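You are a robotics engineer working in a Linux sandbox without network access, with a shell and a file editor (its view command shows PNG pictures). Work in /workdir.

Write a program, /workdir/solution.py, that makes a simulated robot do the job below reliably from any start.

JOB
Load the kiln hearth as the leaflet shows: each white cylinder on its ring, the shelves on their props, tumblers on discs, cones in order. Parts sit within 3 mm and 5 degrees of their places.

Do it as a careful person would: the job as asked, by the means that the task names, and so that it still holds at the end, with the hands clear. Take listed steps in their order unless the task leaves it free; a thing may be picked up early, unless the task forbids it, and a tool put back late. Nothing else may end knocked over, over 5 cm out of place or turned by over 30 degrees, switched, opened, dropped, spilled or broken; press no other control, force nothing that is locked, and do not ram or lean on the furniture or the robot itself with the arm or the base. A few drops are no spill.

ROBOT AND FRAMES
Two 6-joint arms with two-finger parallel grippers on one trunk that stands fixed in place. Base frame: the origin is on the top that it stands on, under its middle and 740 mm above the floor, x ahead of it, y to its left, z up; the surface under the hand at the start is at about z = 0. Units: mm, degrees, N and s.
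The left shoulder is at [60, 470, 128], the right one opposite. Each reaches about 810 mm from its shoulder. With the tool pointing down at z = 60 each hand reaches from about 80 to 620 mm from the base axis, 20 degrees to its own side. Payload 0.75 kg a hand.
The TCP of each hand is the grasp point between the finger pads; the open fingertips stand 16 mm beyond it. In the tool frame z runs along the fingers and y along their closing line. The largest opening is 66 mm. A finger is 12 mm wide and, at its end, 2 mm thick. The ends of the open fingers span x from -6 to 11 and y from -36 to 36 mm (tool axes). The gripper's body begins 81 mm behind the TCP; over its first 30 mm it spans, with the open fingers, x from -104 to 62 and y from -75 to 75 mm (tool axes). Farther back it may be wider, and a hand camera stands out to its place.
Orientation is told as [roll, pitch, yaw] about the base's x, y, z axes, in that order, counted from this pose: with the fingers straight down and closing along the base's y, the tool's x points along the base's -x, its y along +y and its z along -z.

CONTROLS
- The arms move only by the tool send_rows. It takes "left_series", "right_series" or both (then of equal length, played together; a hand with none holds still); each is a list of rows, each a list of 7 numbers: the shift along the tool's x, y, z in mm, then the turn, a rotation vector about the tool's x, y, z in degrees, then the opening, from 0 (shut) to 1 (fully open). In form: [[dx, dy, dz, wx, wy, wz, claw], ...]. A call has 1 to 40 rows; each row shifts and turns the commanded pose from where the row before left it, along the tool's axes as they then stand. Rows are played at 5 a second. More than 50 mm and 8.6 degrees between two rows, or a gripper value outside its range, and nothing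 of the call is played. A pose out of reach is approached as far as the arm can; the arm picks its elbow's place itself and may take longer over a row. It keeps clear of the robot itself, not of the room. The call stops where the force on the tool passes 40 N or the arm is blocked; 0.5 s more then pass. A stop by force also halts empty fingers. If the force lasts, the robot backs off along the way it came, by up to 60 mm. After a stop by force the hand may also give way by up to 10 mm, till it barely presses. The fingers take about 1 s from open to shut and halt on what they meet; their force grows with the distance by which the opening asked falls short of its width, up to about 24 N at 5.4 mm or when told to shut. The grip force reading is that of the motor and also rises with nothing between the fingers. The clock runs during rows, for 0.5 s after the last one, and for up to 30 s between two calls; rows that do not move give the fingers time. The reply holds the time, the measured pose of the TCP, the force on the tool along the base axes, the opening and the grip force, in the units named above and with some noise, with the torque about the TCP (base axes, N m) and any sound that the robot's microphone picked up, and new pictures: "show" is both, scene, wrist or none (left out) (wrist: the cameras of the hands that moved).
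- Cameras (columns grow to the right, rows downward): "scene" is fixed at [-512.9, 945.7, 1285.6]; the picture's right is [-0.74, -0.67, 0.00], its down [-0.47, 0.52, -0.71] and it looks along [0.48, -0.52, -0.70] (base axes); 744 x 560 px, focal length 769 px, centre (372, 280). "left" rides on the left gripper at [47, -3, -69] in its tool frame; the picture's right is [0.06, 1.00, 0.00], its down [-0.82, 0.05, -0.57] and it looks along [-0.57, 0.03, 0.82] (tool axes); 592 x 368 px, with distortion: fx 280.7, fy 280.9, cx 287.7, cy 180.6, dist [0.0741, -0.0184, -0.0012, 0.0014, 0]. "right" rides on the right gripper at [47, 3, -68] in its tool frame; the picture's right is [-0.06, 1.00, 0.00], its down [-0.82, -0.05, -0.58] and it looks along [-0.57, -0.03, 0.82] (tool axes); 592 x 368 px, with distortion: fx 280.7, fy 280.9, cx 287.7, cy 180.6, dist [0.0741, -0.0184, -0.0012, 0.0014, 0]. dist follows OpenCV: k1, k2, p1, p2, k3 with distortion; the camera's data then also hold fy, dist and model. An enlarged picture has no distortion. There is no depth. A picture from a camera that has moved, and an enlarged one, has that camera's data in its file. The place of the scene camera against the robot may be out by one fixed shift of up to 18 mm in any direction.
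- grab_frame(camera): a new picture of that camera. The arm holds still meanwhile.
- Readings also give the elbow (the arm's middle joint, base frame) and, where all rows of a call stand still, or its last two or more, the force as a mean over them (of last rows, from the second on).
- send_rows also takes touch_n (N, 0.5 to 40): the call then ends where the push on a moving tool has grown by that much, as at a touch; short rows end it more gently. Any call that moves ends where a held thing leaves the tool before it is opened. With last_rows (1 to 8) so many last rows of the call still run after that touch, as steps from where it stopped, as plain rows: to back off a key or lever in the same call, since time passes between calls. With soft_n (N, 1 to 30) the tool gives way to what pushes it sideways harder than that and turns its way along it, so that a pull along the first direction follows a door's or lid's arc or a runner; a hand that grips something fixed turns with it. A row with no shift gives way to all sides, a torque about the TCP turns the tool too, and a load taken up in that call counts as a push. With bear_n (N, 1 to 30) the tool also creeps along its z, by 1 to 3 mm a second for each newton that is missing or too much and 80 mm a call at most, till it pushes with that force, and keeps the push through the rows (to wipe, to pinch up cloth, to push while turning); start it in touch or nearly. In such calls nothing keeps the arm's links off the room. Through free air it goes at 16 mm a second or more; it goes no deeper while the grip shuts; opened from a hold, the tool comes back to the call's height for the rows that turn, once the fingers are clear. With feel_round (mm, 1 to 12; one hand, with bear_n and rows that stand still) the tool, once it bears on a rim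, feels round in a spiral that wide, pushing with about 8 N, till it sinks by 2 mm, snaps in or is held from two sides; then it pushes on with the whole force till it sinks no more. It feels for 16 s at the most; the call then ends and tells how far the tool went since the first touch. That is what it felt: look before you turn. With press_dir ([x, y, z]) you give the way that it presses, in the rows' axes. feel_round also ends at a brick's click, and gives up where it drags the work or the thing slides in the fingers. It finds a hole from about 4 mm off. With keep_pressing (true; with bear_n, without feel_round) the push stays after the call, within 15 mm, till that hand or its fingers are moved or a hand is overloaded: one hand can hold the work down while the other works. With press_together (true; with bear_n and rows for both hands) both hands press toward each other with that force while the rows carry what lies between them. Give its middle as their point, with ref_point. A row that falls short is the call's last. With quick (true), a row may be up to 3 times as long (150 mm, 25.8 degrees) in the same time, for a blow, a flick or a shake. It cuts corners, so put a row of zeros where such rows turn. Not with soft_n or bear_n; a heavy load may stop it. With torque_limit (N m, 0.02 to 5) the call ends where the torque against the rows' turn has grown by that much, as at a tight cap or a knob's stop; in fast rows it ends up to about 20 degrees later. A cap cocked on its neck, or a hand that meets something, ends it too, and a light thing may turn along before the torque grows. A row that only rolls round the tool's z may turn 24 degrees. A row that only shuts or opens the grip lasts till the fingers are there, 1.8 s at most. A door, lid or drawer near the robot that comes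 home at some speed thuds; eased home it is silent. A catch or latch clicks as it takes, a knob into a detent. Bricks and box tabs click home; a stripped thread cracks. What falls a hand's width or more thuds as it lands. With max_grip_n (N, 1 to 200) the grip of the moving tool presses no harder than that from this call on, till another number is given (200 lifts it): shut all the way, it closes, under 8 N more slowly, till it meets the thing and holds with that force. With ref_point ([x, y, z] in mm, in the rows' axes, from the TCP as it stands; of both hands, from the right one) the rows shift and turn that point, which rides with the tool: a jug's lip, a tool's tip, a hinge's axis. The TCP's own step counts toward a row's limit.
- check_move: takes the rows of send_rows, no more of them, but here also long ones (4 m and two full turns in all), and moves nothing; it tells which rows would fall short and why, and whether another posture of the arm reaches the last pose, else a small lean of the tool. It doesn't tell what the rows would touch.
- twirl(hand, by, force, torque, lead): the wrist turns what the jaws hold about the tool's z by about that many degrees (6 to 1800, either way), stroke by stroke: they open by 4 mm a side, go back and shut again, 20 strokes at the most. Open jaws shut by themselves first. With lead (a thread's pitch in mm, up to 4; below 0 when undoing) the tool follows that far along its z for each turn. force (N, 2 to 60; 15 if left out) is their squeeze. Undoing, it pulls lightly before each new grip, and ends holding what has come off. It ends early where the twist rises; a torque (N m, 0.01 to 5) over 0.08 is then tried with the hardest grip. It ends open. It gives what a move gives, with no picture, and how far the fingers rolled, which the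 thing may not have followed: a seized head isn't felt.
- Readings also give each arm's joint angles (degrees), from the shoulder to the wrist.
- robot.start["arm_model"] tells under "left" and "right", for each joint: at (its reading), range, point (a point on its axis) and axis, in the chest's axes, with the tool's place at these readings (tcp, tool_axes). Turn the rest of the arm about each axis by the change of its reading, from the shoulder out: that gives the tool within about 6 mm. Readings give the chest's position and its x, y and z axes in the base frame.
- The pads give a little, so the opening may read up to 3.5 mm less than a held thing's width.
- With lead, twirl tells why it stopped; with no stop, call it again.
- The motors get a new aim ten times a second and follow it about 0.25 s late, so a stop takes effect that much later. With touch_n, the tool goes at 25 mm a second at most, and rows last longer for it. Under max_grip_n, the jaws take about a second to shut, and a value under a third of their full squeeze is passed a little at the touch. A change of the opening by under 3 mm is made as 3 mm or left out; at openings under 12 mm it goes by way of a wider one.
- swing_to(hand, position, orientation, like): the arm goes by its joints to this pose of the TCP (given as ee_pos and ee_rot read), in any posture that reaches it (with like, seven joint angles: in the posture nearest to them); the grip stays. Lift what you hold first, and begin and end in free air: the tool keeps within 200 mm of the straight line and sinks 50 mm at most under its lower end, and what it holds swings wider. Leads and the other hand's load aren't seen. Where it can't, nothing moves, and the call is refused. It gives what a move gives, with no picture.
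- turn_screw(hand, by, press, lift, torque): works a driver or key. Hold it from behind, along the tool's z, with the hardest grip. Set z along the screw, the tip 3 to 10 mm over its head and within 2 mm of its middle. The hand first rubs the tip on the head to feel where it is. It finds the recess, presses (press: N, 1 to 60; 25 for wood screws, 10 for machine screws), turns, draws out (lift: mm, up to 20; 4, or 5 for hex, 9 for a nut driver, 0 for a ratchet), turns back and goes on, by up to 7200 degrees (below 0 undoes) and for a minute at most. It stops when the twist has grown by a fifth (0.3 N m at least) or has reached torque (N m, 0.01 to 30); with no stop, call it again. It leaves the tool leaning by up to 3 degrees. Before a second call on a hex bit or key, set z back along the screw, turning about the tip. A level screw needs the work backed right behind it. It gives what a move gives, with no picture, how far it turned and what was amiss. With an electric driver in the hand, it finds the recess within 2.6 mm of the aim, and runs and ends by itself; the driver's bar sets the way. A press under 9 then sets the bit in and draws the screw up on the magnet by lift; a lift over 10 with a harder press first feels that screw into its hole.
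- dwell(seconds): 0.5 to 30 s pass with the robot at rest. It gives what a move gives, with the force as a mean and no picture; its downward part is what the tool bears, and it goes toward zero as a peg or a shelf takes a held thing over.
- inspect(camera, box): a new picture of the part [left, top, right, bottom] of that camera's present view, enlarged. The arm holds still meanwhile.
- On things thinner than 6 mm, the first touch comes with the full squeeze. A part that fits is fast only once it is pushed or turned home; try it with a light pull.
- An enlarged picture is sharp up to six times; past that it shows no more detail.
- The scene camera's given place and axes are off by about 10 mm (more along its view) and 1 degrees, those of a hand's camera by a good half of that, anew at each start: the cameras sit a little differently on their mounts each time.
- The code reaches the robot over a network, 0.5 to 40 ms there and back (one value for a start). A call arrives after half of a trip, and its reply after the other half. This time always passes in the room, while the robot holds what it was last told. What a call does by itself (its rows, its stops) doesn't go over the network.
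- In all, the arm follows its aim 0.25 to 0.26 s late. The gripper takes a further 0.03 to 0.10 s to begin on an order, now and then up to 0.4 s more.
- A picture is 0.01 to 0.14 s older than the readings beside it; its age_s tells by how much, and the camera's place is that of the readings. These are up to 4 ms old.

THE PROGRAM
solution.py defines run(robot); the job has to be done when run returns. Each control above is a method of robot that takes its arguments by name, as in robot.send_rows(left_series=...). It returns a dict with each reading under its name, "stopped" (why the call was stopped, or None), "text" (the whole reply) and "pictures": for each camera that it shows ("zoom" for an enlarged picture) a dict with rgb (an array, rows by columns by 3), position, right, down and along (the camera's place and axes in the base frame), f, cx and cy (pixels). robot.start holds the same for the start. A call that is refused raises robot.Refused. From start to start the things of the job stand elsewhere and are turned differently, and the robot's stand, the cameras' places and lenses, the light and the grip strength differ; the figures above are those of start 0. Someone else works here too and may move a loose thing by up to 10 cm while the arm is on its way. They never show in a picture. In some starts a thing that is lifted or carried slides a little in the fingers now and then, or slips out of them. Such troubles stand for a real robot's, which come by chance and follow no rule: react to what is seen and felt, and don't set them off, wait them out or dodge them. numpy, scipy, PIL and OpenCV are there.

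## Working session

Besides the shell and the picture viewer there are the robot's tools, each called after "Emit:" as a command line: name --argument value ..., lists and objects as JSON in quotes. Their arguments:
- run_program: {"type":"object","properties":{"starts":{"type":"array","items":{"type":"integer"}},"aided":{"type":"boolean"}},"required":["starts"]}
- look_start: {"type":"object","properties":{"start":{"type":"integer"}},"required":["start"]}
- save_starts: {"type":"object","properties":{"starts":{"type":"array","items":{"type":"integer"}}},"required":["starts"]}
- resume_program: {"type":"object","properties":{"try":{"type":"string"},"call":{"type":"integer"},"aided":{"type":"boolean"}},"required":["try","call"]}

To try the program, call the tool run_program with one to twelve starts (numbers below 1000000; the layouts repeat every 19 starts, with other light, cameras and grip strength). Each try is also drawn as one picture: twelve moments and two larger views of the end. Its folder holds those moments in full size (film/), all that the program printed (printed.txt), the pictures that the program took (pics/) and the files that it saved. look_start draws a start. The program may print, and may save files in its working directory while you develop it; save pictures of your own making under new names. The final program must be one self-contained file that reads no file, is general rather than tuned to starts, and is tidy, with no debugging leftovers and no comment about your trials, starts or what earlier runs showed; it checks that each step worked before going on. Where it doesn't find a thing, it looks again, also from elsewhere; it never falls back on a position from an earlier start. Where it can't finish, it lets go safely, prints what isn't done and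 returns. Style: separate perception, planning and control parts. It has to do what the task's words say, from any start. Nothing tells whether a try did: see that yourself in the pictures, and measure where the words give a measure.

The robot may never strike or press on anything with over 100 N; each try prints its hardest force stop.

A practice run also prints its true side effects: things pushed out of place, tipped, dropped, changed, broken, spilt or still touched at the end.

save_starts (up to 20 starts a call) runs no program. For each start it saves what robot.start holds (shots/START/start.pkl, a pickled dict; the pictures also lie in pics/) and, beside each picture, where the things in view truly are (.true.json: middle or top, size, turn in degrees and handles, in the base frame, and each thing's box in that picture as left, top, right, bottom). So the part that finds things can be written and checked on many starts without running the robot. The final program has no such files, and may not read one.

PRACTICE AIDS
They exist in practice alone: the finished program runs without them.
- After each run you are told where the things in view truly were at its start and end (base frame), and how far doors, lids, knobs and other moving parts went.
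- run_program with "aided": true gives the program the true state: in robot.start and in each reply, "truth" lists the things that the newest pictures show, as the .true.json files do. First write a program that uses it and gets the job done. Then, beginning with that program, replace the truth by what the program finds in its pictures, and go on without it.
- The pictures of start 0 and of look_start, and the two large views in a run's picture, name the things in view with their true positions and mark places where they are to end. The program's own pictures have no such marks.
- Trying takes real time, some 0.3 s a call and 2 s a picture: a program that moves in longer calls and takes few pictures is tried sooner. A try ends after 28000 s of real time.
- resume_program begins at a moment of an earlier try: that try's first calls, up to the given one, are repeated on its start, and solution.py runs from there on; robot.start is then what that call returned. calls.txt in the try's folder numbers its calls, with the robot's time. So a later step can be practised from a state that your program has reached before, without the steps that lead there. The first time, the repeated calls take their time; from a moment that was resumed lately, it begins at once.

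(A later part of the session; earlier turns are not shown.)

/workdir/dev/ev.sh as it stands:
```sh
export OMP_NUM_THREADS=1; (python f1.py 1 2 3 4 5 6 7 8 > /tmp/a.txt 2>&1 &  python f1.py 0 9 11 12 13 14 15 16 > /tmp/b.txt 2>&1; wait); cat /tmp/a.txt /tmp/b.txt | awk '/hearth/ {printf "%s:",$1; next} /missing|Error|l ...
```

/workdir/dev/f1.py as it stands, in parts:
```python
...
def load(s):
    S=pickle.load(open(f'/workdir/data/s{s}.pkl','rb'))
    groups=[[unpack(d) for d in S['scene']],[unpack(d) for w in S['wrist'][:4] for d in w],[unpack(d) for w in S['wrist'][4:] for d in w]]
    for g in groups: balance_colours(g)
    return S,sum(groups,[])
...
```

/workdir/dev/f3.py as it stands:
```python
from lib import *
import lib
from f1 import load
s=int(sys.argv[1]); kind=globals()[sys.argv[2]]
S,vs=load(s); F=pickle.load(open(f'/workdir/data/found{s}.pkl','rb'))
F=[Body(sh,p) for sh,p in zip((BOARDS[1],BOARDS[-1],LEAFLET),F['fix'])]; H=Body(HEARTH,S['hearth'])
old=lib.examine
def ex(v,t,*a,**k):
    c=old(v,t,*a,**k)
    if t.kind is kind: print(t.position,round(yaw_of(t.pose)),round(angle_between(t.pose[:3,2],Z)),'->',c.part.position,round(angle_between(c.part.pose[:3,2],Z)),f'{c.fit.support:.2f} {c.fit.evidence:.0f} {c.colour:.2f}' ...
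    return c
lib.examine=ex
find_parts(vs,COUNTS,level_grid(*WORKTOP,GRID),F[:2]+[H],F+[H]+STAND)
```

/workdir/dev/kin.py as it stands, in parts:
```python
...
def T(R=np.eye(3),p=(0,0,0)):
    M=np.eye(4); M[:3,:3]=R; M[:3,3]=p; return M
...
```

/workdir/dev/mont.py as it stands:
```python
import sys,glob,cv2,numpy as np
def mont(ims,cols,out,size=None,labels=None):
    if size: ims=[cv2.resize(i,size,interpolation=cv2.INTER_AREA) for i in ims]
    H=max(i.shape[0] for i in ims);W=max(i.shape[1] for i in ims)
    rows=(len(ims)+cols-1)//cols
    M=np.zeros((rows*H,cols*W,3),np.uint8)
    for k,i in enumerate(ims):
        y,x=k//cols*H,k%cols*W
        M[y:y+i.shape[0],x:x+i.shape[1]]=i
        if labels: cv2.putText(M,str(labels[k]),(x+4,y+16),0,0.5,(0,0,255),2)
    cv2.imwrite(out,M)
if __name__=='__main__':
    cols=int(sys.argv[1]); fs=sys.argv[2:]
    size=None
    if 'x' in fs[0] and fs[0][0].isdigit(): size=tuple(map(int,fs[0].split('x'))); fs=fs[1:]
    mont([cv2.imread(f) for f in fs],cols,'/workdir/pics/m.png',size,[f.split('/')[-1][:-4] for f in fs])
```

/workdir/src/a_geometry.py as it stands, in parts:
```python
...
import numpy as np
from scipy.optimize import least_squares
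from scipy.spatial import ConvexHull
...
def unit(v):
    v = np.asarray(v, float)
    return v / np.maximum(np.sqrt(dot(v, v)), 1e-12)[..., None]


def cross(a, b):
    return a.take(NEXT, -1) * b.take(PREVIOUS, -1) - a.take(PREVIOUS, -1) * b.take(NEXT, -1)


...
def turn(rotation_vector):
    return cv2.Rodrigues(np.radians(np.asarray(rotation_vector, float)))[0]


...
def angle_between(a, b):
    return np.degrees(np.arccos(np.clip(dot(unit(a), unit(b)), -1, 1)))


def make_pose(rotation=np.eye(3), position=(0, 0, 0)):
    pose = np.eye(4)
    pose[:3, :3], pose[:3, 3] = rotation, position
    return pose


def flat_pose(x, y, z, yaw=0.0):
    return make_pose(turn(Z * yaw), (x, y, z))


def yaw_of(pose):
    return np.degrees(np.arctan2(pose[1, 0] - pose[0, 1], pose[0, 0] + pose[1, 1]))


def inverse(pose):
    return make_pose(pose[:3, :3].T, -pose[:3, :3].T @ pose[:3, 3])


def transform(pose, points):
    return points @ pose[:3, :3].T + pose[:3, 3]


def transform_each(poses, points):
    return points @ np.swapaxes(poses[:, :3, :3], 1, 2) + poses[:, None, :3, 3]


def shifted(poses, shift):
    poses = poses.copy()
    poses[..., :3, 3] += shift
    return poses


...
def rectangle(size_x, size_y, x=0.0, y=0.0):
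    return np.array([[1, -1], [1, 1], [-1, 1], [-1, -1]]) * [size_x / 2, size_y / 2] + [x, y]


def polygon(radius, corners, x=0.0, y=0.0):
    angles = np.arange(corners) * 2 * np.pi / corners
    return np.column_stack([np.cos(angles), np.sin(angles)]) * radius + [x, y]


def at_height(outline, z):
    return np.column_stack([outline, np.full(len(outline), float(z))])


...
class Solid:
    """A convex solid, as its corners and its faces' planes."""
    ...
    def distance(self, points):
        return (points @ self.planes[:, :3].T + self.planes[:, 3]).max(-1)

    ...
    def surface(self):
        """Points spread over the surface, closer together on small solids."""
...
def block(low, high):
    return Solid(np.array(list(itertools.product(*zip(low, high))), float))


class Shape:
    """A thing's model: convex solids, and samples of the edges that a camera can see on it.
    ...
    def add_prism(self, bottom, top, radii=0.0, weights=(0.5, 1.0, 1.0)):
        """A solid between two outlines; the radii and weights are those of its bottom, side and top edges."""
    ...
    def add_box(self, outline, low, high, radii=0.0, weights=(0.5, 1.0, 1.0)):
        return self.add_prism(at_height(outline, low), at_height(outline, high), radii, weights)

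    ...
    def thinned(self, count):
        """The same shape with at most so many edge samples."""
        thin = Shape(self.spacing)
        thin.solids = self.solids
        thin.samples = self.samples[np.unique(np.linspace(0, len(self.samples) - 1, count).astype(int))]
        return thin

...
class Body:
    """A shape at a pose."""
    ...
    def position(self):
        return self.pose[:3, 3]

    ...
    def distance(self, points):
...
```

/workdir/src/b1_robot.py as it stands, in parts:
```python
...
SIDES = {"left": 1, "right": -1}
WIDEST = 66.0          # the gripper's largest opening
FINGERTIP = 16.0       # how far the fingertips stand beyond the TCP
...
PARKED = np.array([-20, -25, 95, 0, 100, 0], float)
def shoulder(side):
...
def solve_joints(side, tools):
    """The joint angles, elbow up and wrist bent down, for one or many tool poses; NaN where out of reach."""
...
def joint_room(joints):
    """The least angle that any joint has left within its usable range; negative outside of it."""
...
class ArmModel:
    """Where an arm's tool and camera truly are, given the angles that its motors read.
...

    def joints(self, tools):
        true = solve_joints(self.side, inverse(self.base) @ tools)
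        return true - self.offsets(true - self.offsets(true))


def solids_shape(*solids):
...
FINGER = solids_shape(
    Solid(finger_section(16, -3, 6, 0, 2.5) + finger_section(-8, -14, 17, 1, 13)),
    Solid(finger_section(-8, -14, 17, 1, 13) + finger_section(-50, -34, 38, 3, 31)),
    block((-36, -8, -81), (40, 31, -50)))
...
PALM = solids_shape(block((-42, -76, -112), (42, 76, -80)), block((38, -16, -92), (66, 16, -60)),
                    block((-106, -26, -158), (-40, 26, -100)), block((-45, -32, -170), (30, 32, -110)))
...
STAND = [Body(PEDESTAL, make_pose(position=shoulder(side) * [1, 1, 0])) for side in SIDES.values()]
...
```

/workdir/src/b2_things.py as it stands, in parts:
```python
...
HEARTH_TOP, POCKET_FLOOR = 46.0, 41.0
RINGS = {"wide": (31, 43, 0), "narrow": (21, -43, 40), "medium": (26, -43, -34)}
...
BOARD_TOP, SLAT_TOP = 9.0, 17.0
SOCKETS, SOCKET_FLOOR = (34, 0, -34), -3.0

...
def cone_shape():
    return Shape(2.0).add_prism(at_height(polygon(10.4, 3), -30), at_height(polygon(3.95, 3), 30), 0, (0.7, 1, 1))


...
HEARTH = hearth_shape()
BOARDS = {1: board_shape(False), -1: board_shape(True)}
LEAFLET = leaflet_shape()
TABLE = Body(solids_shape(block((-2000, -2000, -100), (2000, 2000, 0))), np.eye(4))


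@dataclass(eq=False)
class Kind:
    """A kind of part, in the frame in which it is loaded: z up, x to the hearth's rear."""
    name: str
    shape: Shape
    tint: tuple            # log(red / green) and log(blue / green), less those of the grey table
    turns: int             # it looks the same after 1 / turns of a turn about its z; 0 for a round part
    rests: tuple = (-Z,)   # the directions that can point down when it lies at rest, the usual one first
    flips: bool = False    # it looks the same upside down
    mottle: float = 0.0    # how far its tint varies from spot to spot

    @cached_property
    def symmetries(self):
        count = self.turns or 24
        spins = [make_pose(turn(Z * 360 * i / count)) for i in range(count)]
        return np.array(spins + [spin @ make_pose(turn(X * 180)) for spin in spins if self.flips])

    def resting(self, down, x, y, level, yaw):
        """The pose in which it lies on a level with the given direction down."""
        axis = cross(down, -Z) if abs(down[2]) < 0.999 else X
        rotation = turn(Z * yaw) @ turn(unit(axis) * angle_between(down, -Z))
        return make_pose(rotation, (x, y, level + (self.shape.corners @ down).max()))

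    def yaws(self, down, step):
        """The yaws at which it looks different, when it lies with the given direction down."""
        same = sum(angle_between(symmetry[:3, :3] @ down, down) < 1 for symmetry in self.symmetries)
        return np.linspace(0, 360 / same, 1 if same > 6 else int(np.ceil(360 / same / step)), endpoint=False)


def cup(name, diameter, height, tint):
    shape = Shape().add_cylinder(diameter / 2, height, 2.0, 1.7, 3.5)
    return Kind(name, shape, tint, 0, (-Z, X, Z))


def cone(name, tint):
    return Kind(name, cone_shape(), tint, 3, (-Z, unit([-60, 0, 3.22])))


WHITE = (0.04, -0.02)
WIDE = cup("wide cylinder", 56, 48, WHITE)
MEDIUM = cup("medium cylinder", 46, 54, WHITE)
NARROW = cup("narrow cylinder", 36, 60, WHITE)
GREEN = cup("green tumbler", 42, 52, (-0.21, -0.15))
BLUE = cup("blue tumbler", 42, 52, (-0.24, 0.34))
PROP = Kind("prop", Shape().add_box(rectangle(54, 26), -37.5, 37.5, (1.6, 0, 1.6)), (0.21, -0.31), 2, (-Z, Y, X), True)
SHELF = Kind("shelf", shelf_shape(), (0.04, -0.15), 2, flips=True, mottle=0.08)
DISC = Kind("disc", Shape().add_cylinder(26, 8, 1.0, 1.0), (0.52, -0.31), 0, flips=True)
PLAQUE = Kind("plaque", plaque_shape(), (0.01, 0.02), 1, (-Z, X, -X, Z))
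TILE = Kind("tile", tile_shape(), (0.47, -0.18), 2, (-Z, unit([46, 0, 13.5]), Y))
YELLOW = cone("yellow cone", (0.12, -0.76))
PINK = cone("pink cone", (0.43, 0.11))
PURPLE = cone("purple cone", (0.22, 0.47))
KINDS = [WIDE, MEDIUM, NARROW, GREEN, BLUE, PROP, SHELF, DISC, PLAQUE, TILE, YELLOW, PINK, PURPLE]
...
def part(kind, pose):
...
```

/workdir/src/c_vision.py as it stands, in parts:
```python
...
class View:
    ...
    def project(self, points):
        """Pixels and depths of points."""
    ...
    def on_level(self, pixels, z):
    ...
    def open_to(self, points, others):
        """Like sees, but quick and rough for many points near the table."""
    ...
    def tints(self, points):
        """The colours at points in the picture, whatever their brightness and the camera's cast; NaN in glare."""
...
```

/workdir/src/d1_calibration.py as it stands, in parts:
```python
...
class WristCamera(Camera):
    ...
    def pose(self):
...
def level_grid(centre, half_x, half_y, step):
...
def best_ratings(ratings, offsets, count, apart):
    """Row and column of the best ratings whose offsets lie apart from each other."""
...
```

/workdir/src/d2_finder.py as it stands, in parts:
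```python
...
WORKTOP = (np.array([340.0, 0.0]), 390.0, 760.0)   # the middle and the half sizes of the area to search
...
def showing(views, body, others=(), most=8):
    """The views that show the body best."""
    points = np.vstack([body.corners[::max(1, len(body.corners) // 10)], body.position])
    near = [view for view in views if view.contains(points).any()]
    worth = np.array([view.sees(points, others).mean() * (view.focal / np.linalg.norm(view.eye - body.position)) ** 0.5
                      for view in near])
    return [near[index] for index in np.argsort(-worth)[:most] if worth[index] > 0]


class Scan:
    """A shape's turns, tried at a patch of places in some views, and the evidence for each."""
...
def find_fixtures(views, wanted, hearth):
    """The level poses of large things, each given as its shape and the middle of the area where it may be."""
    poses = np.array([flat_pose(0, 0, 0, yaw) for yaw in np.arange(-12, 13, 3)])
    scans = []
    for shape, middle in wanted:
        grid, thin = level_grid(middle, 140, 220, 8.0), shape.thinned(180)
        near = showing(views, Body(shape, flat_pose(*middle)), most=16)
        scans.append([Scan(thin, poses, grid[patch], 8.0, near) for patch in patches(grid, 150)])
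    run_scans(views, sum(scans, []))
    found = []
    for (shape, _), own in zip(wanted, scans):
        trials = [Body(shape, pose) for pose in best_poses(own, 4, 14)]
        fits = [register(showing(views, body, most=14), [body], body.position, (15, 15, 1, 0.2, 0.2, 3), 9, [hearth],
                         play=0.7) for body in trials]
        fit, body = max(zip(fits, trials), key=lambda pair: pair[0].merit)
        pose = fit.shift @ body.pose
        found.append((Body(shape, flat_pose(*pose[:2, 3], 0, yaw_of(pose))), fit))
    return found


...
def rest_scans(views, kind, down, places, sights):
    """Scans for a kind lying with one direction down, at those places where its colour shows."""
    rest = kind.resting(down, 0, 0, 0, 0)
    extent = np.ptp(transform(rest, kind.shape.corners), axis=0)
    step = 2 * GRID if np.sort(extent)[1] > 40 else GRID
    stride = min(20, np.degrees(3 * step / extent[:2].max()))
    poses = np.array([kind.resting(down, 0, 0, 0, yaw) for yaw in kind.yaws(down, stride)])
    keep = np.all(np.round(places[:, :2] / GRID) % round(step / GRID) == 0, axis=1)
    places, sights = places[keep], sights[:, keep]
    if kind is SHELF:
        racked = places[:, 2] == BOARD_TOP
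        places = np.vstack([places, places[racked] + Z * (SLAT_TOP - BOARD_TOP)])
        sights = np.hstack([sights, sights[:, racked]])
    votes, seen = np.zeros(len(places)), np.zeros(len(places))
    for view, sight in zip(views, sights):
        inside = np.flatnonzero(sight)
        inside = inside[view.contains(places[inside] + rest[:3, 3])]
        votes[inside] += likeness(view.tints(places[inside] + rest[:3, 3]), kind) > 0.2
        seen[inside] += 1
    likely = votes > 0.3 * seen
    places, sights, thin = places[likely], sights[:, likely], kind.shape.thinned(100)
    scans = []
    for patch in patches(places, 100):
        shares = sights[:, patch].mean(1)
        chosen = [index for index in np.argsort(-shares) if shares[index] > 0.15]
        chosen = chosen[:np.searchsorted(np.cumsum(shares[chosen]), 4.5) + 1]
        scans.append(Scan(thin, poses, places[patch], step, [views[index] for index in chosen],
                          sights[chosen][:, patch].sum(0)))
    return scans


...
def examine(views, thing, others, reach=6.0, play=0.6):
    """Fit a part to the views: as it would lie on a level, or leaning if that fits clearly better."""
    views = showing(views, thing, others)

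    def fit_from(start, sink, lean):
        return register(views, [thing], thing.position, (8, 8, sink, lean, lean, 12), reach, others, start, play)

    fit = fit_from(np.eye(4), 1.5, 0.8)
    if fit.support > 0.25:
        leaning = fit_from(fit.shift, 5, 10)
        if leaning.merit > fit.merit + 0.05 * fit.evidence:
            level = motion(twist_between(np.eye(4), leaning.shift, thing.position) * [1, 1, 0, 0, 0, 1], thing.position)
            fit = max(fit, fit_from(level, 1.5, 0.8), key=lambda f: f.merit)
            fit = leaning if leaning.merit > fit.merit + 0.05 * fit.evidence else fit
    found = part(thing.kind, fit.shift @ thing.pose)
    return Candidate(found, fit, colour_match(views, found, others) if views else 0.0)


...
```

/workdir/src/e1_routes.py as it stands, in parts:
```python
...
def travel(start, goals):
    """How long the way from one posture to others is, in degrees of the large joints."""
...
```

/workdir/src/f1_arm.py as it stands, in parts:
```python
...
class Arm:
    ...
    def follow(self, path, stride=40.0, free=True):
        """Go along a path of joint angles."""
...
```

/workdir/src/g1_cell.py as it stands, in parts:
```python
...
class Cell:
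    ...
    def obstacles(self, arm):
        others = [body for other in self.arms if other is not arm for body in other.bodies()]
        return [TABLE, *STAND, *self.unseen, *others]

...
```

```bash
cd /workdir; awk '/^==/ {l=$2} {n=NF; t=$(n-2); if ($0 !~ /^==/ && t+0>1) print l,$0}' layouts.txt | cut -c1-110; python - <<'E'
p='src/d2_finder.py'; s=open(p).read()
s=s.replace('''    if kind is SHELF:
        racked = places[:, 2] == BOARD_TOP
        places = np.vstack([places, places[racked] + Z * (SLAT_TOP - BOARD_TOP)])
        sights = np.hstack([sights, sights[:, racked]])
''','''    if kind is SHELF and down is kind.rests[0]:
        racked = places[:, 2] == BOARD_TOP
        places, sights = places[racked] + Z * (SLAT_TOP - BOARD_TOP), sights[:, racked]
''')
s=s.replace('''        shares = sights[:, patch].mean(1)
''','''        if kind is SHELF:
            near = showing(views, Body(thin, shifted(rest, places[patch].mean(0))))
            scans.append(Scan(thin, poses, places[patch], step, near))
            continue
        shares = sights[:, patch].mean(1)
''')
s=s.replace("    if fit.support > 0.25:\n","    if fit.support > 0.17 and thing.kind is not SHELF:\n")
open(p,'w').write(s)
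p='src/b2_things.py'; s=open(p).read()
s=s.replace("2, flips=True, mottle=0.08)","2, (-Z, Z), True, 0.08)")
s=s.replace("2, (-Z, Y, X), True)","2,\n            (-Z, Y, leaning(Y, 22), leaning(X, 16), X), True)")
s=s.replace("(-Z, unit([-60, 0, 3.22])))","(-Z, unit([-60, 0, 3.22]), leaning(-X, 25), leaning(-X, 55)))")
s=s.replace('''def cup(name''','''def leaning(towards, angle):
    """The direction that points down in a part that leans by the angle."""
    return np.sin(np.radians(angle)) * towards - np.cos(np.radians(angle)) * Z


def cup(name''')
open(p,'w').write(s)
E
cd dev; bash ev.sh
```

```text
0    shelf prop [250.0, 415.0, 22.0] [26.0, 54.0, 75.0] -114.0 90 [9.0, 35.0] 
0    shelf prop [272.0, 323.0, 22.0] [26.0, 54.0, 75.0] 153.0 90 [9.0, 35.0] 
1    witness cone [361.0, -587.0, 2.0] [18.0, 16.0, 60.0] -175.0 93 [-11.0, 16.0] 
3    shelf prop [290.0, 74.0, 40.0] [26.0, 54.0, 75.0] -85.0 28 [0.0, 80.0] 
3    wide porcelain cylinder [246.0, -523.0, 25.0] [56.0, 56.0, 48.0] 122.0 2 [0.0, 50.0] 
4    cone plaque [184.0, -313.0, 13.0] [100.0, 30.0, 14.0] 18.0 6 [0.0, 25.0] 
5    narrow porcelain cylinder [163.0, -167.0, 18.0] [36.0, 36.0, 60.0] 88.0 90 [-4.0, 39.0] 
5    shelf prop [168.0, 243.0, 13.0] [26.0, 54.0, 75.0] -117.0 90 [0.0, 26.0] 
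7    firing disc [306.0, -499.0, 12.0] [52.0, 52.0, 8.0] -76.0 19 [-2.0, 26.0] 
9    wide porcelain cylinder [370.0, -521.0, 29.0] [56.0, 56.0, 48.0] 91.0 11 [0.0, 57.0] 
10    witness cone [367.0, -59.0, 27.0] [18.0, 16.0, 60.0] -176.0 42 [0.0, 55.0] 
11    medium porcelain cylinder [500.0, -426.0, 32.0] [46.0, 46.0, 54.0] -171.0 15 [-1.0, 64.0] 
12    dipped tumbler [196.0, -249.0, 30.0] [42.0, 42.0, 52.0] 104.0 17 [-2.0, 63.0] 
12    firing disc [524.0, -260.0, 9.0] [52.0, 52.0, 8.0] -96.0 12 [-1.0, 19.0] 
12    witness cone [170.0, -175.0, 2.0] [18.0, 16.0, 60.0] 103.0 93 [-11.0, 16.0] 
13    cone plaque [200.0, -306.0, 13.0] [100.0, 30.0, 14.0] -65.0 10 [0.0, 27.0] 
14    cone plaque [185.0, -328.0, 12.0] [100.0, 30.0, 14.0] 114.0 8 [0.0, 24.0] 
14    shelf prop [200.0, 269.0, 44.0] [26.0, 54.0, 75.0] 116.0 16 [0.0, 88.0] 
16    medium porcelain cylinder [434.0, -411.0, 32.0] [46.0, 46.0, 54.0] -85.0 18 [-1.0, 66.0] 
17    dipped tumbler [192.0, -389.0, 30.0] [42.0, 42.0, 52.0] 172.0 14 [-1.0, 61.0] 
18    firing disc [263.0, -415.0, 9.0] [52.0, 52.0, 8.0] -165.0 12 [-1.0, 19.0] 
1:  missing [] time 1.0 2.8 16.2 419
2:  prop            [267.04 275.09  46.68] tilt 1 sup 0.65 ev 219 col 0.91 ('shelf prop', ([-4.96,  1.09, -0.32]), 0.0)
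  missing [] time 0.9 2.9 23.3 527
3:  missing [] time 0.8 2.6 17.5 550
4:  missing [] time 0.8 2.7 15.2 553
5:  prop            [195.11 537.3   36.65] tilt 0 sup 0.74 ev 237 col 0.49 ('shelf prop', ([-2.89,  0.3 , -1.35]), 0.0)
  prop            [165.23 243.99  13.67] tilt 92 sup 0.70 ev 353 col 0.49 ('shelf prop', ([-2.77,  0.99,  0.67]), 90.0)
  purple cone     [ 155.   -363.71    2.78] tilt 93 sup 0.63 ev 482 col 0.93 
  prop            [267.68 420.06  46.69] tilt 0 sup 0.63 ev 326 col 0.68 ('shelf prop', ([-4.32,  0.06, -0.31]), 0.0)
  prop            [294.4  224.64  44.82] tilt 1 sup 0.62 ev 341 col 0.68 ('shelf prop', ([-3.6 , -0.36, -2.18]), 0.0)
  missing [] time 0.8 2.6 30.7 558
6:  missing [] time 0.8 2.5 13.3 558
7:  missing [] time 0.8 2.7 15.3 565
8:  missing [] time 0.8 2.6 14.7 565
0:  missing [] time 1.1 2.7 17.2 405
9:  missing [] time 0.9 2.6 15.0 525
11:  yellow cone     [ 240.4  -355.15   40.24] tilt 0 sup 0.70 ev 143 col 0.47 ('witness cone', ([-1.6 ,  0.85,  1.24]), 0.0)
  missing [] time 0.7 2.5 14.1 547
12:  tile            [ 334.75 -389.15   47.8 ] tilt 1 sup 0.64 ev 628 col 0.90 
  missing [] time 0.8 2.5 17.4 560
13:  missing [] time 0.8 2.7 15.3 560
14:  prop            [202.06 268.17  44.12] tilt 15 sup 0.57 ev 222 col 0.96 ('shelf prop', ([ 2.06, -0.83,  0.12]), 16.0)
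  missing [] time 0.8 2.5 21.2 561
15:  green tumbler   [ 280.08 -150.79   34.93] tilt 1 sup 0.85 ev 546 col 0.49 ('dipped tumbler', ([-2.92,  1.21, -0.07]), 0.0)
  tile            [ 197.41 -331.85   43.33] tilt 2 sup 0.46 ev 121 col 0.63 
  missing [] time 0.8 2.9 17.6 561
16:  missing [] time 0.8 2.5 14.0 561
```

```bash
cd /workdir
python - <<'E'
p='src/b2_things.py'; s=open(p).read()
s=s.replace('''TABLE = Body(solids_shape(block((-2000, -2000, -100), (2000, 2000, 0))), np.eye(4))
''','''TABLETOP = Shape(8.0).add_box(rectangle(800, 1400), -30, 0, 0, (0, 0, 1))
WALLS = solids_shape(block((400, -900, 0), (600, 900, 1200)), block((-600, -900, 0), (600, -700, 1200)))
GROUND = Body(solids_shape(block((-2000, -2000, -100), (2000, 2000, 0))), np.eye(4))
''')
s+='''

@dataclass(eq=False)
class Slot:
    """A place in the leaflet: its pose in the hearth's frame, and the places that it rests on."""
    name: str
    kind: Kind
    pose: np.ndarray
    bases: tuple = ()
    socketed: bool = False   # it goes into a recess of what it rests on


def leaflet_plan():
    """The places in the order of the leaflet's steps."""
    def slot(name, kind, x, y, level, bases=(), socketed=False):
        return Slot(name, kind, kind.resting(-Z, x, y, level, 0), tuple(bases), socketed)

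    def top(base):
        return transform(base.pose, base.kind.shape.corners)[:, 2].max()

    rows, sides = {"rear": 43, "front": -43}, {"left": 1, "right": -1}
    cups = [slot(kind.name, kind, *RINGS[ring][1:], HEARTH_TOP)
            for ring, kind in (("narrow", NARROW), ("wide", WIDE), ("medium", MEDIUM))]
    props = {(row, side): slot(f"{row} {side} prop", PROP, x, 94 * sides[side], POCKET_FLOOR, socketed=True)
             for side in ("right", "left") for row, x in rows.items()}
    rear, front = (slot(f"{row} shelf", SHELF, x, 0, top(props[row, "left"]), [props[row, side] for side in sides])
                   for row, x in rows.items())
    discs = [slot(f"{side} disc", DISC, 43, 55 * sign, top(rear), [rear]) for side, sign in sides.items()]
    tumblers = [slot(kind.name, kind, *disc.pose[:2, 3], top(disc), [disc]) for kind, disc in zip((GREEN, BLUE), discs)]
    plaque = slot("plaque", PLAQUE, -43, 40, top(front), [front])
    tile = slot("tile", TILE, -43, -65, top(front), [front])
    cones = [slot(kind.name, kind, -43, 40 + y, top(plaque) - SOCKET_DEPTH, [plaque], True)
             for kind, y in zip((YELLOW, PINK, PURPLE), SOCKETS)]
    return [*cups, *props.values(), rear, front, *discs, *tumblers, plaque, tile, *cones]


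PLAN = leaflet_plan()
'''
s=s.replace("SOCKETS, SOCKET_FLOOR = (34, 0, -34), -3.0","SOCKETS, SOCKET_DEPTH = (34, 0, -34), 8.0")
open(p,'w').write(s)
p='src/d2_finder.py'; s=open(p).read()
s+='''

def find_clutter(views, known, table):
    """Bodies for whatever else lies on the table: the space that is coloured, not grey, in every view of it."""
    step, levels = 10.0, (12, 28, 44, 60, 76)
    grid = level_grid(*WORKTOP, step)
    grid = grid[table.distance(grid - 20 * Z) < -9]
    points = np.vstack([grid + Z * level for level in levels])
    points = points[np.min([body.distance(points) for body in known], axis=0) > 10]
    votes, seen = np.zeros(len(points)), np.zeros(len(points))
    for view in views:
        explained = np.zeros(view.size[::-1], np.uint8)
        for corners in (transform(body.pose, solid.corners) for body in known for solid in body.shape.solids):
            pixels, depth = view.project(corners)
            if depth.min() > 10:
                cv2.fillConvexPoly(explained, cv2.convexHull(pixels.astype(np.int32)), 1)
        inside = np.flatnonzero(view.open_to(points, ()))
        pixels = view.project(points[inside])[0]
        on_table = table.distance(view.on_level(pixels, -20)) < 0
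        coloured = np.linalg.norm(np.nan_to_num(view.tints(points[inside])), axis=1) > 0.3
        counts = ~explained[tuple(pixels.astype(int).T[::-1])].astype(bool) & (on_table | ~coloured)
        votes[inside] += coloured & counts
        seen[inside] += counts
    points = points[(votes >= 2) & (votes > 0.85 * seen)]
    if len(points) < 2:
        return []
    groups = fcluster(linkage(points), 1.7 * step, "distance")
    cell = block((-step, -step, -16), (step, step, 12)).corners
    return [Body(solids_shape(Solid((points[groups == group, None] + cell).reshape(-1, 3))), np.eye(4))
            for group in np.unique(groups) if (groups == group).sum() >= 12]
'''
open(p,'w').write(s)
p='src/a_geometry.py'; s=open(p).read()
s=s.replace("from scipy.optimize","from scipy.cluster.hierarchy import fcluster, linkage\nfrom scipy.optimize")
open(p,'w').write(s)
E
sed -i 's/return \[TABLE, /return [GROUND, /' src/g1_cell.py
cat > dev/t1.py <<'E'
from lib import *
from f1 import load
KN={k.name:k for k in KINDS}
for s in map(int,sys.argv[1:]):
    S,vs=load(s); F=pickle.load(open(f'/workdir/data/found{s}.pkl','rb'))
    P=[part(KN[n],p) for n,p in F['parts']]; fx=[Body(sh,p) for sh,p in zip((BOARDS[1],BOARDS[-1],LEAFLET),F['fix'])]; H=Body(HEARTH,S['hearth'])
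    t=time.time(); (tb,f),=find_fixtures(vs,[(TABLETOP,H.position+[-20,0,0])],H); t1=time.time()
    cl=find_clutter(vs,P+fx+[H]+STAND,tb)
    print(s,tb.position[:2],tb.position[:2]-fx[2].position[:2],f'{yaw_of(tb.pose):.1f} {f.support:.2f} {f.evidence:.0f} t {t1-t:.1f} {time.time()-t1:.1f}',[(c.corners.min(0).astype(int).tolist(),c.corners.max(0).astype(int).tolist()) for c in cl])
    F['table']=tb.pose; F['clutter']=[c.corners for c in cl]; F['hearth']=H.pose; pickle.dump(F,open(f'/workdir/data/found{s}.pkl','wb'))
E
cd dev; python t1.py 0 1 2 3 4 5 6 7 & python t1.py 8 9 11 12 13 14 15 16 >/tmp/c.txt; wait; cat /tmp/c.txt
```

```text
0 [336.21  34.46] [-184.52    1.47] 0.5 0.84 157 t 0.7 1.5 [([250, 490, -4], [420, 590, 88])]
1 [ 282.12 -120.39] [-184.24    1.27] -0.2 0.87 148 t 0.5 1.1 [([200, 340, -4], [400, 540, 88])]
2 [330.23  34.57] [-183.83    3.62] 0.1 0.68 95 t 0.7 1.0 [([240, 490, -4], [440, 640, 88])]
3 [333.26 -66.65] [-182.95    3.19] -0.0 0.55 157 t 0.5 1.2 [([360, 390, -4], [430, 490, 88]), ([230, 400, -4], [390, 580, 88])]
4 [336.46 -70.19] [-188.84    4.73] 0.4 0.81 93 t 0.5 1.5 [([240, 390, -4], [440, 560, 88])]
5 [330.08  29.26] [-183.38   -0.39] -0.2 0.86 164 t 0.6 1.7 [([240, 480, -4], [440, 640, 88])]
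6 [332.31  34.48] [-185.02    2.86] 0.2 0.71 106 t 0.7 1.4 [([250, 480, -4], [430, 670, 88])]
7 [332.02 -71.39] [-192.41   -6.63] 0.5 0.80 95 t 0.6 0.8 [([240, 390, -4], [440, 570, 88])]
8 [335.61  27.66] [-182.75    3.95] -0.1 0.80 135 t 0.6 1.5 [([340, 580, -4], [440, 640, 88]), ([340, 620, -4], [420, 680, 72]), ([260, 500, -4], [350, 570, 88])]
9 [337.34 -69.05] [-183.84   -6.24] 1.1 0.73 147 t 0.6 1.2 [([230, 390, -4], [440, 590, 88]), ([330, 310, 28], [390, 380, 88]), ([250, 340, 44], [330, 370, 88])]
11 [331.96 -63.69] [-184.14    5.15] 0.2 0.80 148 t 0.5 1.2 [([220, 400, -4], [440, 560, 88])]
12 [330.92  32.87] [-184.7     6.96] -0.0 0.87 107 t 0.6 1.1 [([250, 490, -4], [440, 670, 88])]
13 [337.79 -75.1 ] [-183.93    2.43] -0.6 0.82 98 t 0.7 1.3 [([260, 390, -4], [460, 580, 88])]
14 [432.22  28.24] [-86.4    1.86] -0.3 0.58 237 t 0.6 1.6 [([240, 490, -4], [450, 650, 88])]
15 [329.08  32.35] [-187.3    -4.25] 0.2 0.55 118 t 0.6 1.0 [([250, 490, -4], [440, 680, 88])]
16 [340.07  35.15] [-187.66   -0.26] 0.4 0.93 103 t 0.4 0.8 [([340, 630, -4], [410, 690, 72]), ([380, 490, -4], [420, 530, 72]), ([260, 500, -4], [340, 580, 88])]
```

```bash
cd /workdir; python - <<'E'
p='src/d2_finder.py'; s=open(p).read()
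s=s.replace('''    points = np.vstack([body.corners[::max(1, len(body.corners) // 10)], body.position])
''','''    points = transform(body.pose, body.shape.thinned(24).samples[:, :3])
''')
s=s.replace("flat_pose(*middle)), most=16)","flat_pose(*middle)), most=24)").replace("showing(views, body, most=14)","showing(views, body, most=20)")
open(p,'w').write(s)
E
cat > src/e2_grasps.py <<'E'


# ======================================================================================================
# Planning: grasps, and the transfers that take a part to its place
# ======================================================================================================

class Relief:
    """A map of heights that tells quickly how much room there is for a hand coming from above."""

    CELL, ORIGIN, SIZE = 1.5, np.array([-150.0, -960.0]), np.array([700, 1280])
    MARGINS = np.array([0, 1.5, 3, 6, 12])
    UPWARD = 0.4   # a gap above a surface counts as 1 / UPWARD times as wide as one beside it

    def __init__(self, bodies):
        self.heights = np.zeros(self.SIZE, np.float32)
        for body in bodies:
            for solid in body.shape.solids:
                self.draw(solid, body.pose)
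        kernels = [cv2.getStructuringElement(cv2.MORPH_ELLIPSE, (2 * round(margin / self.CELL) + 1,) * 2)
                   for margin in self.MARGINS]
        self.layers = np.array([cv2.dilate(self.heights, kernel).ravel() + np.float32(self.UPWARD * margin)
                                for kernel, margin in zip(kernels, self.MARGINS)])

    def cells(self, points):
        return np.clip(((points[..., :2] - self.ORIGIN) / self.CELL + 0.5).astype(np.int32), 0, self.SIZE - 1)

    def draw(self, solid, pose):
        cells = self.cells(transform(pose, solid.corners))
        (x0, y0), (x1, y1) = cells.min(0), cells.max(0) + 1
        xs, ys = (np.arange(a, b, dtype=np.float32) * self.CELL + origin
                  for a, b, origin in zip((x0, y0), (x1, y1), self.ORIGIN))
        top, bottom = np.full((2, len(xs), len(ys)), [[[2000]], [[-2000]]], np.float32)
        for nx, ny, nz, offset in solid.planes @ inverse(pose):
            level = -(nx * xs[:, None] + ny * ys + offset - 0.3 * np.hypot(nx, ny)) / (nz if abs(nz) > 1e-4 else 1e-4)
            top, bottom = (np.minimum(top, level), bottom) if nz > -1e-4 else (top, np.maximum(bottom, level))
        patch = self.heights[x0:x1, y0:y1]
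        patch[...] = np.maximum(patch, np.where(top >= bottom, top, 0))

    def height(self, points):
        return self.heights[tuple(np.moveaxis(self.cells(points), -1, 0))]

    def room(self, poses, points):
        """For each pose, the margin that the points (one set, or one for each pose) keep from the relief."""
        rooms = np.zeros(len(poses))
        for first in range(0, len(poses), 400):
            rows = slice(first, first + 400)
            placed = transform_each(poses[rows], points if points.ndim == 2 else points[rows])
            cells = self.cells(placed) @ [self.SIZE[1], 1]
            gaps = np.array([(placed[..., 2] - layer[cells]).min(1) for layer in self.layers])
            shares = np.clip(gaps[:-1] / np.maximum(gaps[:-1] - gaps[1:], 1e-6), 0, 1)
            rooms[rows] = np.diff(self.MARGINS) @ shares
        return rooms

    def free_spots(self, table, radius, count):
        """Level spots on the table or on its boards with room around them, well spread, the roomiest first."""
        steps = cv2.morphologyEx(self.heights, cv2.MORPH_GRADIENT, np.ones((3, 3), np.uint8)) > 1.0
        level, low = (cv2.distanceTransform((~mask).astype(np.uint8), cv2.DIST_L2, 5) * self.CELL
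                      for mask in (steps, self.heights > SLAT_TOP + 1))
        spots = level_grid((340, 0), 260, 640, 10.0)
        cells = tuple(self.cells(spots).T)
        spots[:, 2] = self.heights[cells]
        rooms = np.where((level[cells] > radius + 6) & (low[cells] > radius + 14), np.minimum(low[cells], 90), 0)
        rooms[table.distance(spots * [1, 1, 0] - 15 * Z) > -14] = 0
        rooms[np.min([np.linalg.norm(spots - shoulder(side), axis=1) for side in SIDES.values()], axis=0) > 600] = 0
        return spots[[column for _, column in best_ratings(rooms[None], spots, count, 70)]]


def spread_points(shape, spacings, growths):
    """Points on a shape's solids, each solid with its own spacing and grown by its own margin."""
    points = []
    for solid, spacing, growth in zip(shape.solids, spacings, growths):
        _, first = np.unique(np.floor(solid.surface / spacing), axis=0, return_index=True)
        own = np.vstack([solid.corners, solid.surface[first]])
        points.append(own + growth * unit(own - solid.centre))
    return np.vstack(points)


FINGER_POINTS = spread_points(FINGER, (5, 10, 20), (0, 1, 3))
PALM_POINTS = spread_points(PALM, (20, 16, 20, 40), (7, 5, 7, 7))
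FINGER_GAP = 5.0       # between each finger and the part on the way down to it
HOVER = 55.0           # how far above a grasp or a place the hand stops to look
STEEPEST = 58.0        # the tool's largest angle from pointing down
RELAY_COST = 5.0


def hand_points(openings):
    fingers = FINGER_POINTS + np.asarray(openings)[:, None, None] / 2 * Y
    palms = np.broadcast_to(PALM_POINTS, (len(fingers), *PALM_POINTS.shape))
    return np.concatenate([fingers, fingers * [1, -1, 1], palms], axis=1)


@dataclass
class Grasps:
    """Poses of the tool in a part's frame, with the width held, the spot touched and a cost for each."""
    tools: np.ndarray
    widths: np.ndarray
    contacts: np.ndarray
    costs: np.ndarray

    def __getitem__(self, index):
        return Grasps(self.tools[index], self.widths[index], self.contacts[index], self.costs[index])

    @property
    def openings(self):
        return np.minimum(self.widths + 2 * FINGER_GAP, WIDEST)


def grasp_fan(contact, closing, width, cost=0.0, depth=7.0, floor=None):
    """Grasps that close along one line, coming from all round it; the fingertips stay above a floor, if given."""
    for angle in range(0, 360, 10):
        approach = turn(closing * angle) @ -Z
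        rotation = np.column_stack([cross(closing, approach), closing, approach])
        tool = make_pose(rotation, contact - rotation @ [1.5, 0, FINGERTIP - depth])
        if floor is not None and approach[2] < 0:
            tool[2, 3] += max(0.0, floor - transform(tool, FINGER.solids[0].corners)[:, 2].min())
        if floor is None or approach[2] < -0.5:
            yield tool, width, contact, cost


def cone_fans():
    """Across a face and the opposite edge; or, to lift it from lying, across the face that it lies on."""
    def radius(z):
        return np.interp(z, (-30, 30), CONE_RADII)

    fans = [grasp_fan(np.array([radius(z) / 4, 0, z]), side * X, 1.5 * radius(z), cost)
            for z, cost in ((6.0, 0.0), (16.0, 1.0)) for side in (1, -1)]
    lying = YELLOW.resting(YELLOW.rests[1], 0, 0, 0, 0)
    for side in (1, -1):
        contact = transform(lying, np.array([-radius(-8) / 2, 0, -8.0]))
        for tool, *_ in grasp_fan(contact, side * Y, 0, depth=1.0, floor=0.6):
            fans.append([(inverse(lying) @ tool, 3 ** 0.5 * radius(-12), np.array([0, 0, -8.0]), 12.0)])
    return fans


def grasps_of(kind):
    width, length, height = np.ptp(kind.shape.corners, axis=0)
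    if kind is DISC:
        fans = [grasp_fan(-1.5 * Z, Y, width, depth=3.0, floor=-2.4)]
    elif kind is SHELF:
        fans = [grasp_fan(0 * Z, X, width, depth=8.0, floor=-9.0)]
    elif kind is PLAQUE:
        fans = [grasp_fan(y * Y, side * X, width, abs(y) / 12, depth=5.0) for y in (0, 15, -15) for side in (1, -1)]
        fans += [grasp_fan(Z, side * X, width, 0.2, depth=3.0, floor=-4.0) for side in (1, -1)]
    elif kind is PROP:
        fans = [grasp_fan(z * Z, axis, size, cost + extra) for z, cost in ((24, 0.0), (30, 0.8), (12, 0.5), (0, 1.0))
                for axis, size, extra in ((Y, length, 0.0), (X, width, 0.5))]
    elif kind is TILE:
        fans = [grasp_fan(z * Z, axis, size, cost + extra) for z, cost in ((2, 0.0), (8, 0.7), (-12, 1.5))
                for axis, size, extra in ((X, 7.0, 0.0), (Y, length, 2.0))]
    elif kind.turns == 3:
        fans = cone_fans()
    else:
        fans = [grasp_fan(z * Z, Y, width, cost)
                for z, cost in ((height / 2 - 13, 0.0), (height / 2 - 7, 0.8), (0, 0.8), (13 - height / 2, 1.5))]
    grasps = Grasps(*(np.array(column, float) for column in zip(*itertools.chain(*fans))))
    backs = hand_points(grasps.widths)[:, hand_points([0])[0, :, 2] < -45]
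    return grasps[Body(kind.shape, np.eye(4)).distance(transform_each(grasps.tools, backs)).min(1) > 3]


GRASPS = {kind: grasps_of(kind) for kind in KINDS}


def station_costs(model, kind, poses, grasps, relief, start=None):
    """The cost of each grasp (columns) on the part at each pose (rows), and its best tool pose among the symmetries."""
    turned = poses[:, None] @ kind.symmetries
    approaches = turned[..., 2, :3] @ grasps.tools[:, :3, 2].T
    slopes = np.degrees(np.arcsin(np.clip(np.abs(turned[..., 2, :3] @ grasps.tools[:, :3, 1].T), 0, 1)))
    station, symmetry, grasp = np.nonzero((approaches < -np.cos(np.radians(STEEPEST))) & (slopes < 32))
    tools = turned[station, symmetry] @ grasps.tools[grasp]
    joints = model.rough_joints(tools)
    reach = np.minimum(joint_room(joints), joint_room(model.rough_joints(shifted(tools, HOVER * Z))))
    station, symmetry, grasp, tools, joints, reach = (a[reach > 3] for a in (station, symmetry, grasp, tools, joints, reach))
    levers = np.einsum("kij,kj->ki", turned[station, symmetry, :3, :3], grasps.contacts[grasp] - kind.mass_centre)
    costs = ((angle_between(tools[:, :3, 2], -Z) / 32) ** 2 + (slopes[station, symmetry, grasp] / 12) ** 2
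             + (angle_between(tools[:, :3, :3] @ model.mount[:3, 2], -Z) / 62) ** 4 + (7 / reach) ** 2
             + dot(levers[:, :2], levers[:, :2]) / 16 ** 2 + (np.minimum(levers[:, 2], 0) / 10) ** 2)
    if start is not None:
        costs += travel(start, joints) / 250
    for opening in np.unique(grasps.openings[grasp]):
        same = grasps.openings[grasp] == opening
        room = relief.room(tools[same], hand_points([opening])[0])
        costs[same] += np.where(room > 1.0, (5.5 / np.maximum(room, 1.0)) ** 2, np.inf)
    least = np.full((len(poses), len(grasps.costs)), np.inf)
    best = np.zeros((*least.shape, 4, 4))
    order = np.argsort(-costs)
    least[station[order], grasp[order]], best[station[order], grasp[order]] = costs[order], tools[order]
    return least, best


@dataclass
class Transfer:
    """One hand takes a part with one grasp and sets it down at a goal; the cost includes what must follow."""
    arm: object
    grasp: Grasps
    tool: np.ndarray
    goal: np.ndarray
    final: bool
    cost: float


def relay_poses(kind, relief, table, downs):
    """Poses in which a part can be set down on free spots."""
    poses = []
    for down in downs:
        rest = kind.resting(down, 0, 0, 0, 0)
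        radius = np.linalg.norm(transform(rest, kind.shape.corners)[:, :2], axis=1).max()
        poses += [kind.resting(down, *spot, yaw) for spot in relief.free_spots(table, radius, 14 // len(downs))
                  for yaw in kind.yaws(down, 30)]
    return np.array(poses).reshape(-1, 4, 4)


def plan_transfers(arms, thing, target, relief, table):
    """The first transfers of the ways, best first, that bring a part to the target; with none, to any free spot.

    A way is one transfer, or leads over one or two free spots where the part is taken anew.
    """
    kind, grasps = thing.kind, GRASPS[thing.kind]

    def costs_at(poses, wanted, start=False):
        costs, tools = np.full((len(poses), len(arms), len(grasps.costs)), np.inf), []
        for index, arm in enumerate(arms):
            chosen = np.flatnonzero(wanted[index])
            costs[:, index, chosen], found = station_costs(arm.model, kind, poses, grasps[chosen], relief,
                                                           arm.joints if start else None)
            tools.append(dict(zip(chosen, found[0])) if start else None)
        return costs, tools

    def ranked(totals, goals, final):
        order = np.argsort(totals, axis=None)[:12]
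        return [Transfer(arms[arm], grasps[grasp], pick_tools[arm][grasp], goals[goal], final, totals[goal, arm, grasp])
                for goal, arm, grasp in zip(*np.unravel_index(order, totals.shape)) if totals[goal, arm, grasp] < np.inf]

    everything = np.ones((len(arms), len(grasps.costs)), bool)
    (picks,), pick_tools = costs_at(thing.pose[None], everything, True)
    picks, transfers = picks + grasps.costs, []
    if target is not None:
        (places,), _ = costs_at(target[None], everything)
        transfers = ranked((picks + places)[None], [target], True)
        if transfers and transfers[0].cost < picks.min() + (places + grasps.costs).min() + RELAY_COST + 1.5:
            return transfers
    for downs in ([-Z], kind.rests[:2]):
        relays = relay_poses(kind, relief, table, downs)
        if not len(relays) or picks.min() == np.inf:
            continue
        if target is None:
            return ranked(picks + costs_at(relays, picks < np.inf)[0], relays, False)
        wanted = (picks < picks.min() + 8) | (places < places.min() + 5) if len(downs) == 1 else everything
        stations = costs_at(relays, wanted)[0]
        onward = (stations + places + grasps.costs).min((1, 2)) + RELAY_COST
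        if len(downs) > 1:
            arrivals = (stations + onward[:, None, None]).min(0)
            onward = np.minimum(onward, (stations + arrivals + grasps.costs).min((1, 2)) + RELAY_COST)
        transfers += ranked(picks + stations + onward[:, None, None], relays, False)
        if transfers:
            break
    return sorted(transfers, key=lambda transfer: transfer.cost)
E
python - <<'E'
p='/workdir/src/b2_things.py'; s=open(p).read()
s=s.replace('''    return Shape(2.0).add_prism(at_height(polygon(10.4, 3), -30), at_height(polygon(3.95, 3), 30), 0, (0.7, 1, 1))''','''    base, top = (at_height(polygon(radius, 3), z) for radius, z in zip(CONE_RADII, (-30, 30)))
    return Shape(2.0).add_prism(base, top, 0, (0.7, 1, 1))''')
s=s.replace("SOCKETS, SOCKET_DEPTH = (34, 0, -34), 8.0\n","SOCKETS, SOCKET_DEPTH = (34, 0, -34), 8.0\nCONE_RADII = (10.4, 3.95)\n")
s=s.replace('''    def resting(self''','''    @cached_property
    def mass_centre(self):
        grid = np.array(list(itertools.product(*np.linspace(self.shape.corners.min(0), self.shape.corners.max(0), 24).T)))
        return Z * grid[Body(self.shape, np.eye(4)).distance(grid) < 0.01, 2].mean()

    def resting(self''')
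open(p,'w').write(s)
p='/workdir/src/b1_robot.py'; s=open(p).read()
s=s.replace('''    def joints(self, tools):
        true = solve_joints(self.side, inverse(self.base) @ tools)
''','''    def rough_joints(self, tools):
        return solve_joints(self.side, inverse(self.base) @ tools) - self.errors[:6]

    def joints(self, tools):
        true = solve_joints(self.side, inverse(self.base) @ tools)
''')
open(p,'w').write(s)
E
cat > dev/p1.py <<'E'
from lib import *
from types import SimpleNamespace as NS
KN={k.name:k for k in KINDS}
for s in map(int,sys.argv[1:]):
    F=pickle.load(open(f'/workdir/data/found{s}.pkl','rb')); S=pickle.load(open(f'/workdir/data/s{s}.pkl','rb'))
    P=[part(KN[n],p) for n,p in F['parts']]; fx=[Body(sh,p) for sh,p in zip((BOARDS[1],BOARDS[-1],LEAFLET),F['fix'])]; H=Body(HEARTH,F['hearth'])
    tb=Body(TABLETOP,F['table']); fixed=fx+[H,Body(WALLS,tb.pose),*STAND]+[Body(solids_shape(Solid(c)),np.eye(4)) for c in F['clutter']]
    arms=[NS(model=ArmModel(m.side,m.given_mount,m.errors),joints=PARKED,hand='LR'[i]) for i,m in enumerate(S['models'])]
    done=[]; out=[]; t=time.time()
    for slot in PLAN:
        tgt=H.pose@slot.pose
        for k in range(4):
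            best=None
            for p in [p for p in P if p.kind is slot.kind and p not in done]:
                tr=plan_transfers(arms,p,tgt,Relief(fixed+[q for q in P if q is not p]),tb)
                if tr and (best is None or tr[0].cost<best[0].cost): best=tr[0],p
            if best is None: out.append(f'**{slot.name} NONE**'); p.pose=tgt; done.append(p); break
            tr,p=best; g=inverse(p.pose)@tr.tool
            txt=f'{tr.arm.hand}{angle_between(tr.tool[:3,2],-Z):.0f}/{tr.cost:.0f}'
            if not tr.final or tr.cost>9: out.append(f'{slot.name}:{txt}'+('' if tr.final else f'->{tr.goal[:3,3].astype(int)}'))
            p.pose=tr.goal
            if tr.final: done.append(p); break
    print(s,f'{time.time()-t:.0f}s',H.position[:2].astype(int),'; '.join(out),flush=True)
E
cd dev;  python t1.py 14 3 15; python p1.py 0 1 2 3 4 5 6 7 & python p1.py 8 9 11 12 13 14 15 16 >/tmp/c.txt; wait; cat /tmp/c.txt
```

```text
14 [335.55  28.99] [-183.07    2.62] -0.4 0.62 525 t 1.6 0.5 [([240, 490, -4], [450, 650, 88])]
3 [330.51 -70.16] [-185.71   -0.32] 0.3 0.60 511 t 1.5 0.5 [([360, 390, -4], [430, 490, 88]), ([230, 400, -4], [390, 580, 88])]
15 [332.01  31.99] [-184.37   -4.61] 0.2 0.66 527 t 1.3 0.6 [([250, 490, -4], [440, 680, 88])]
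0 6s [371  50] rear left prop:L39/12; **front left prop NONE**; left disc:R40/11
1 8s [ 292 -113] rear right prop:L10/11->[200 110  46]; front right prop:L10/11->[200 110  46]; right disc:R30/13; yellow cone:R40/28->[ 390 -520   39]
2 3s [368  36] left disc:R40/11; right disc:R19/10; plaque:R20/13->[ 390 -330   16]
3 3s [364 -68] right disc:R10/11; plaque:R20/34->[ 450 -570    7]
4 3s [358 -75] 
5 5s [350  26] narrow cylinder:R10/15->[ 260 -510   18]; front left prop:L38/35; **plaque NONE**; **purple cone NONE**
6 3s [368  45] left disc:R39/11; right disc:R19/16
7 2s [368 -70] **front shelf NONE**
8 3s [354  35] left disc:R39/10; right disc:R20/13
9 3s [354 -54] 
11 6s [357 -83] front right prop:R50/12->[ 440 -450   46]
12 2s [352  10] **plaque NONE**; yellow cone:R10/95->[ 320 -500    3]; yellow cone:R40/37
13 4s [374 -69] front right prop:L51/15->[ 170 -140   37]; rear shelf:L41/13
14 1s [369  34] left disc:R41/10; right disc:R20/9; plaque:R4/10->[ 450 -580    7]
15 3s [337  43] front left prop:L20/16; left disc:R40/10; right disc:R30/11; purple cone:R10/8->[ 470 -500   30]
16 1s [377  40] left disc:R40/11; right disc:R20/10
```

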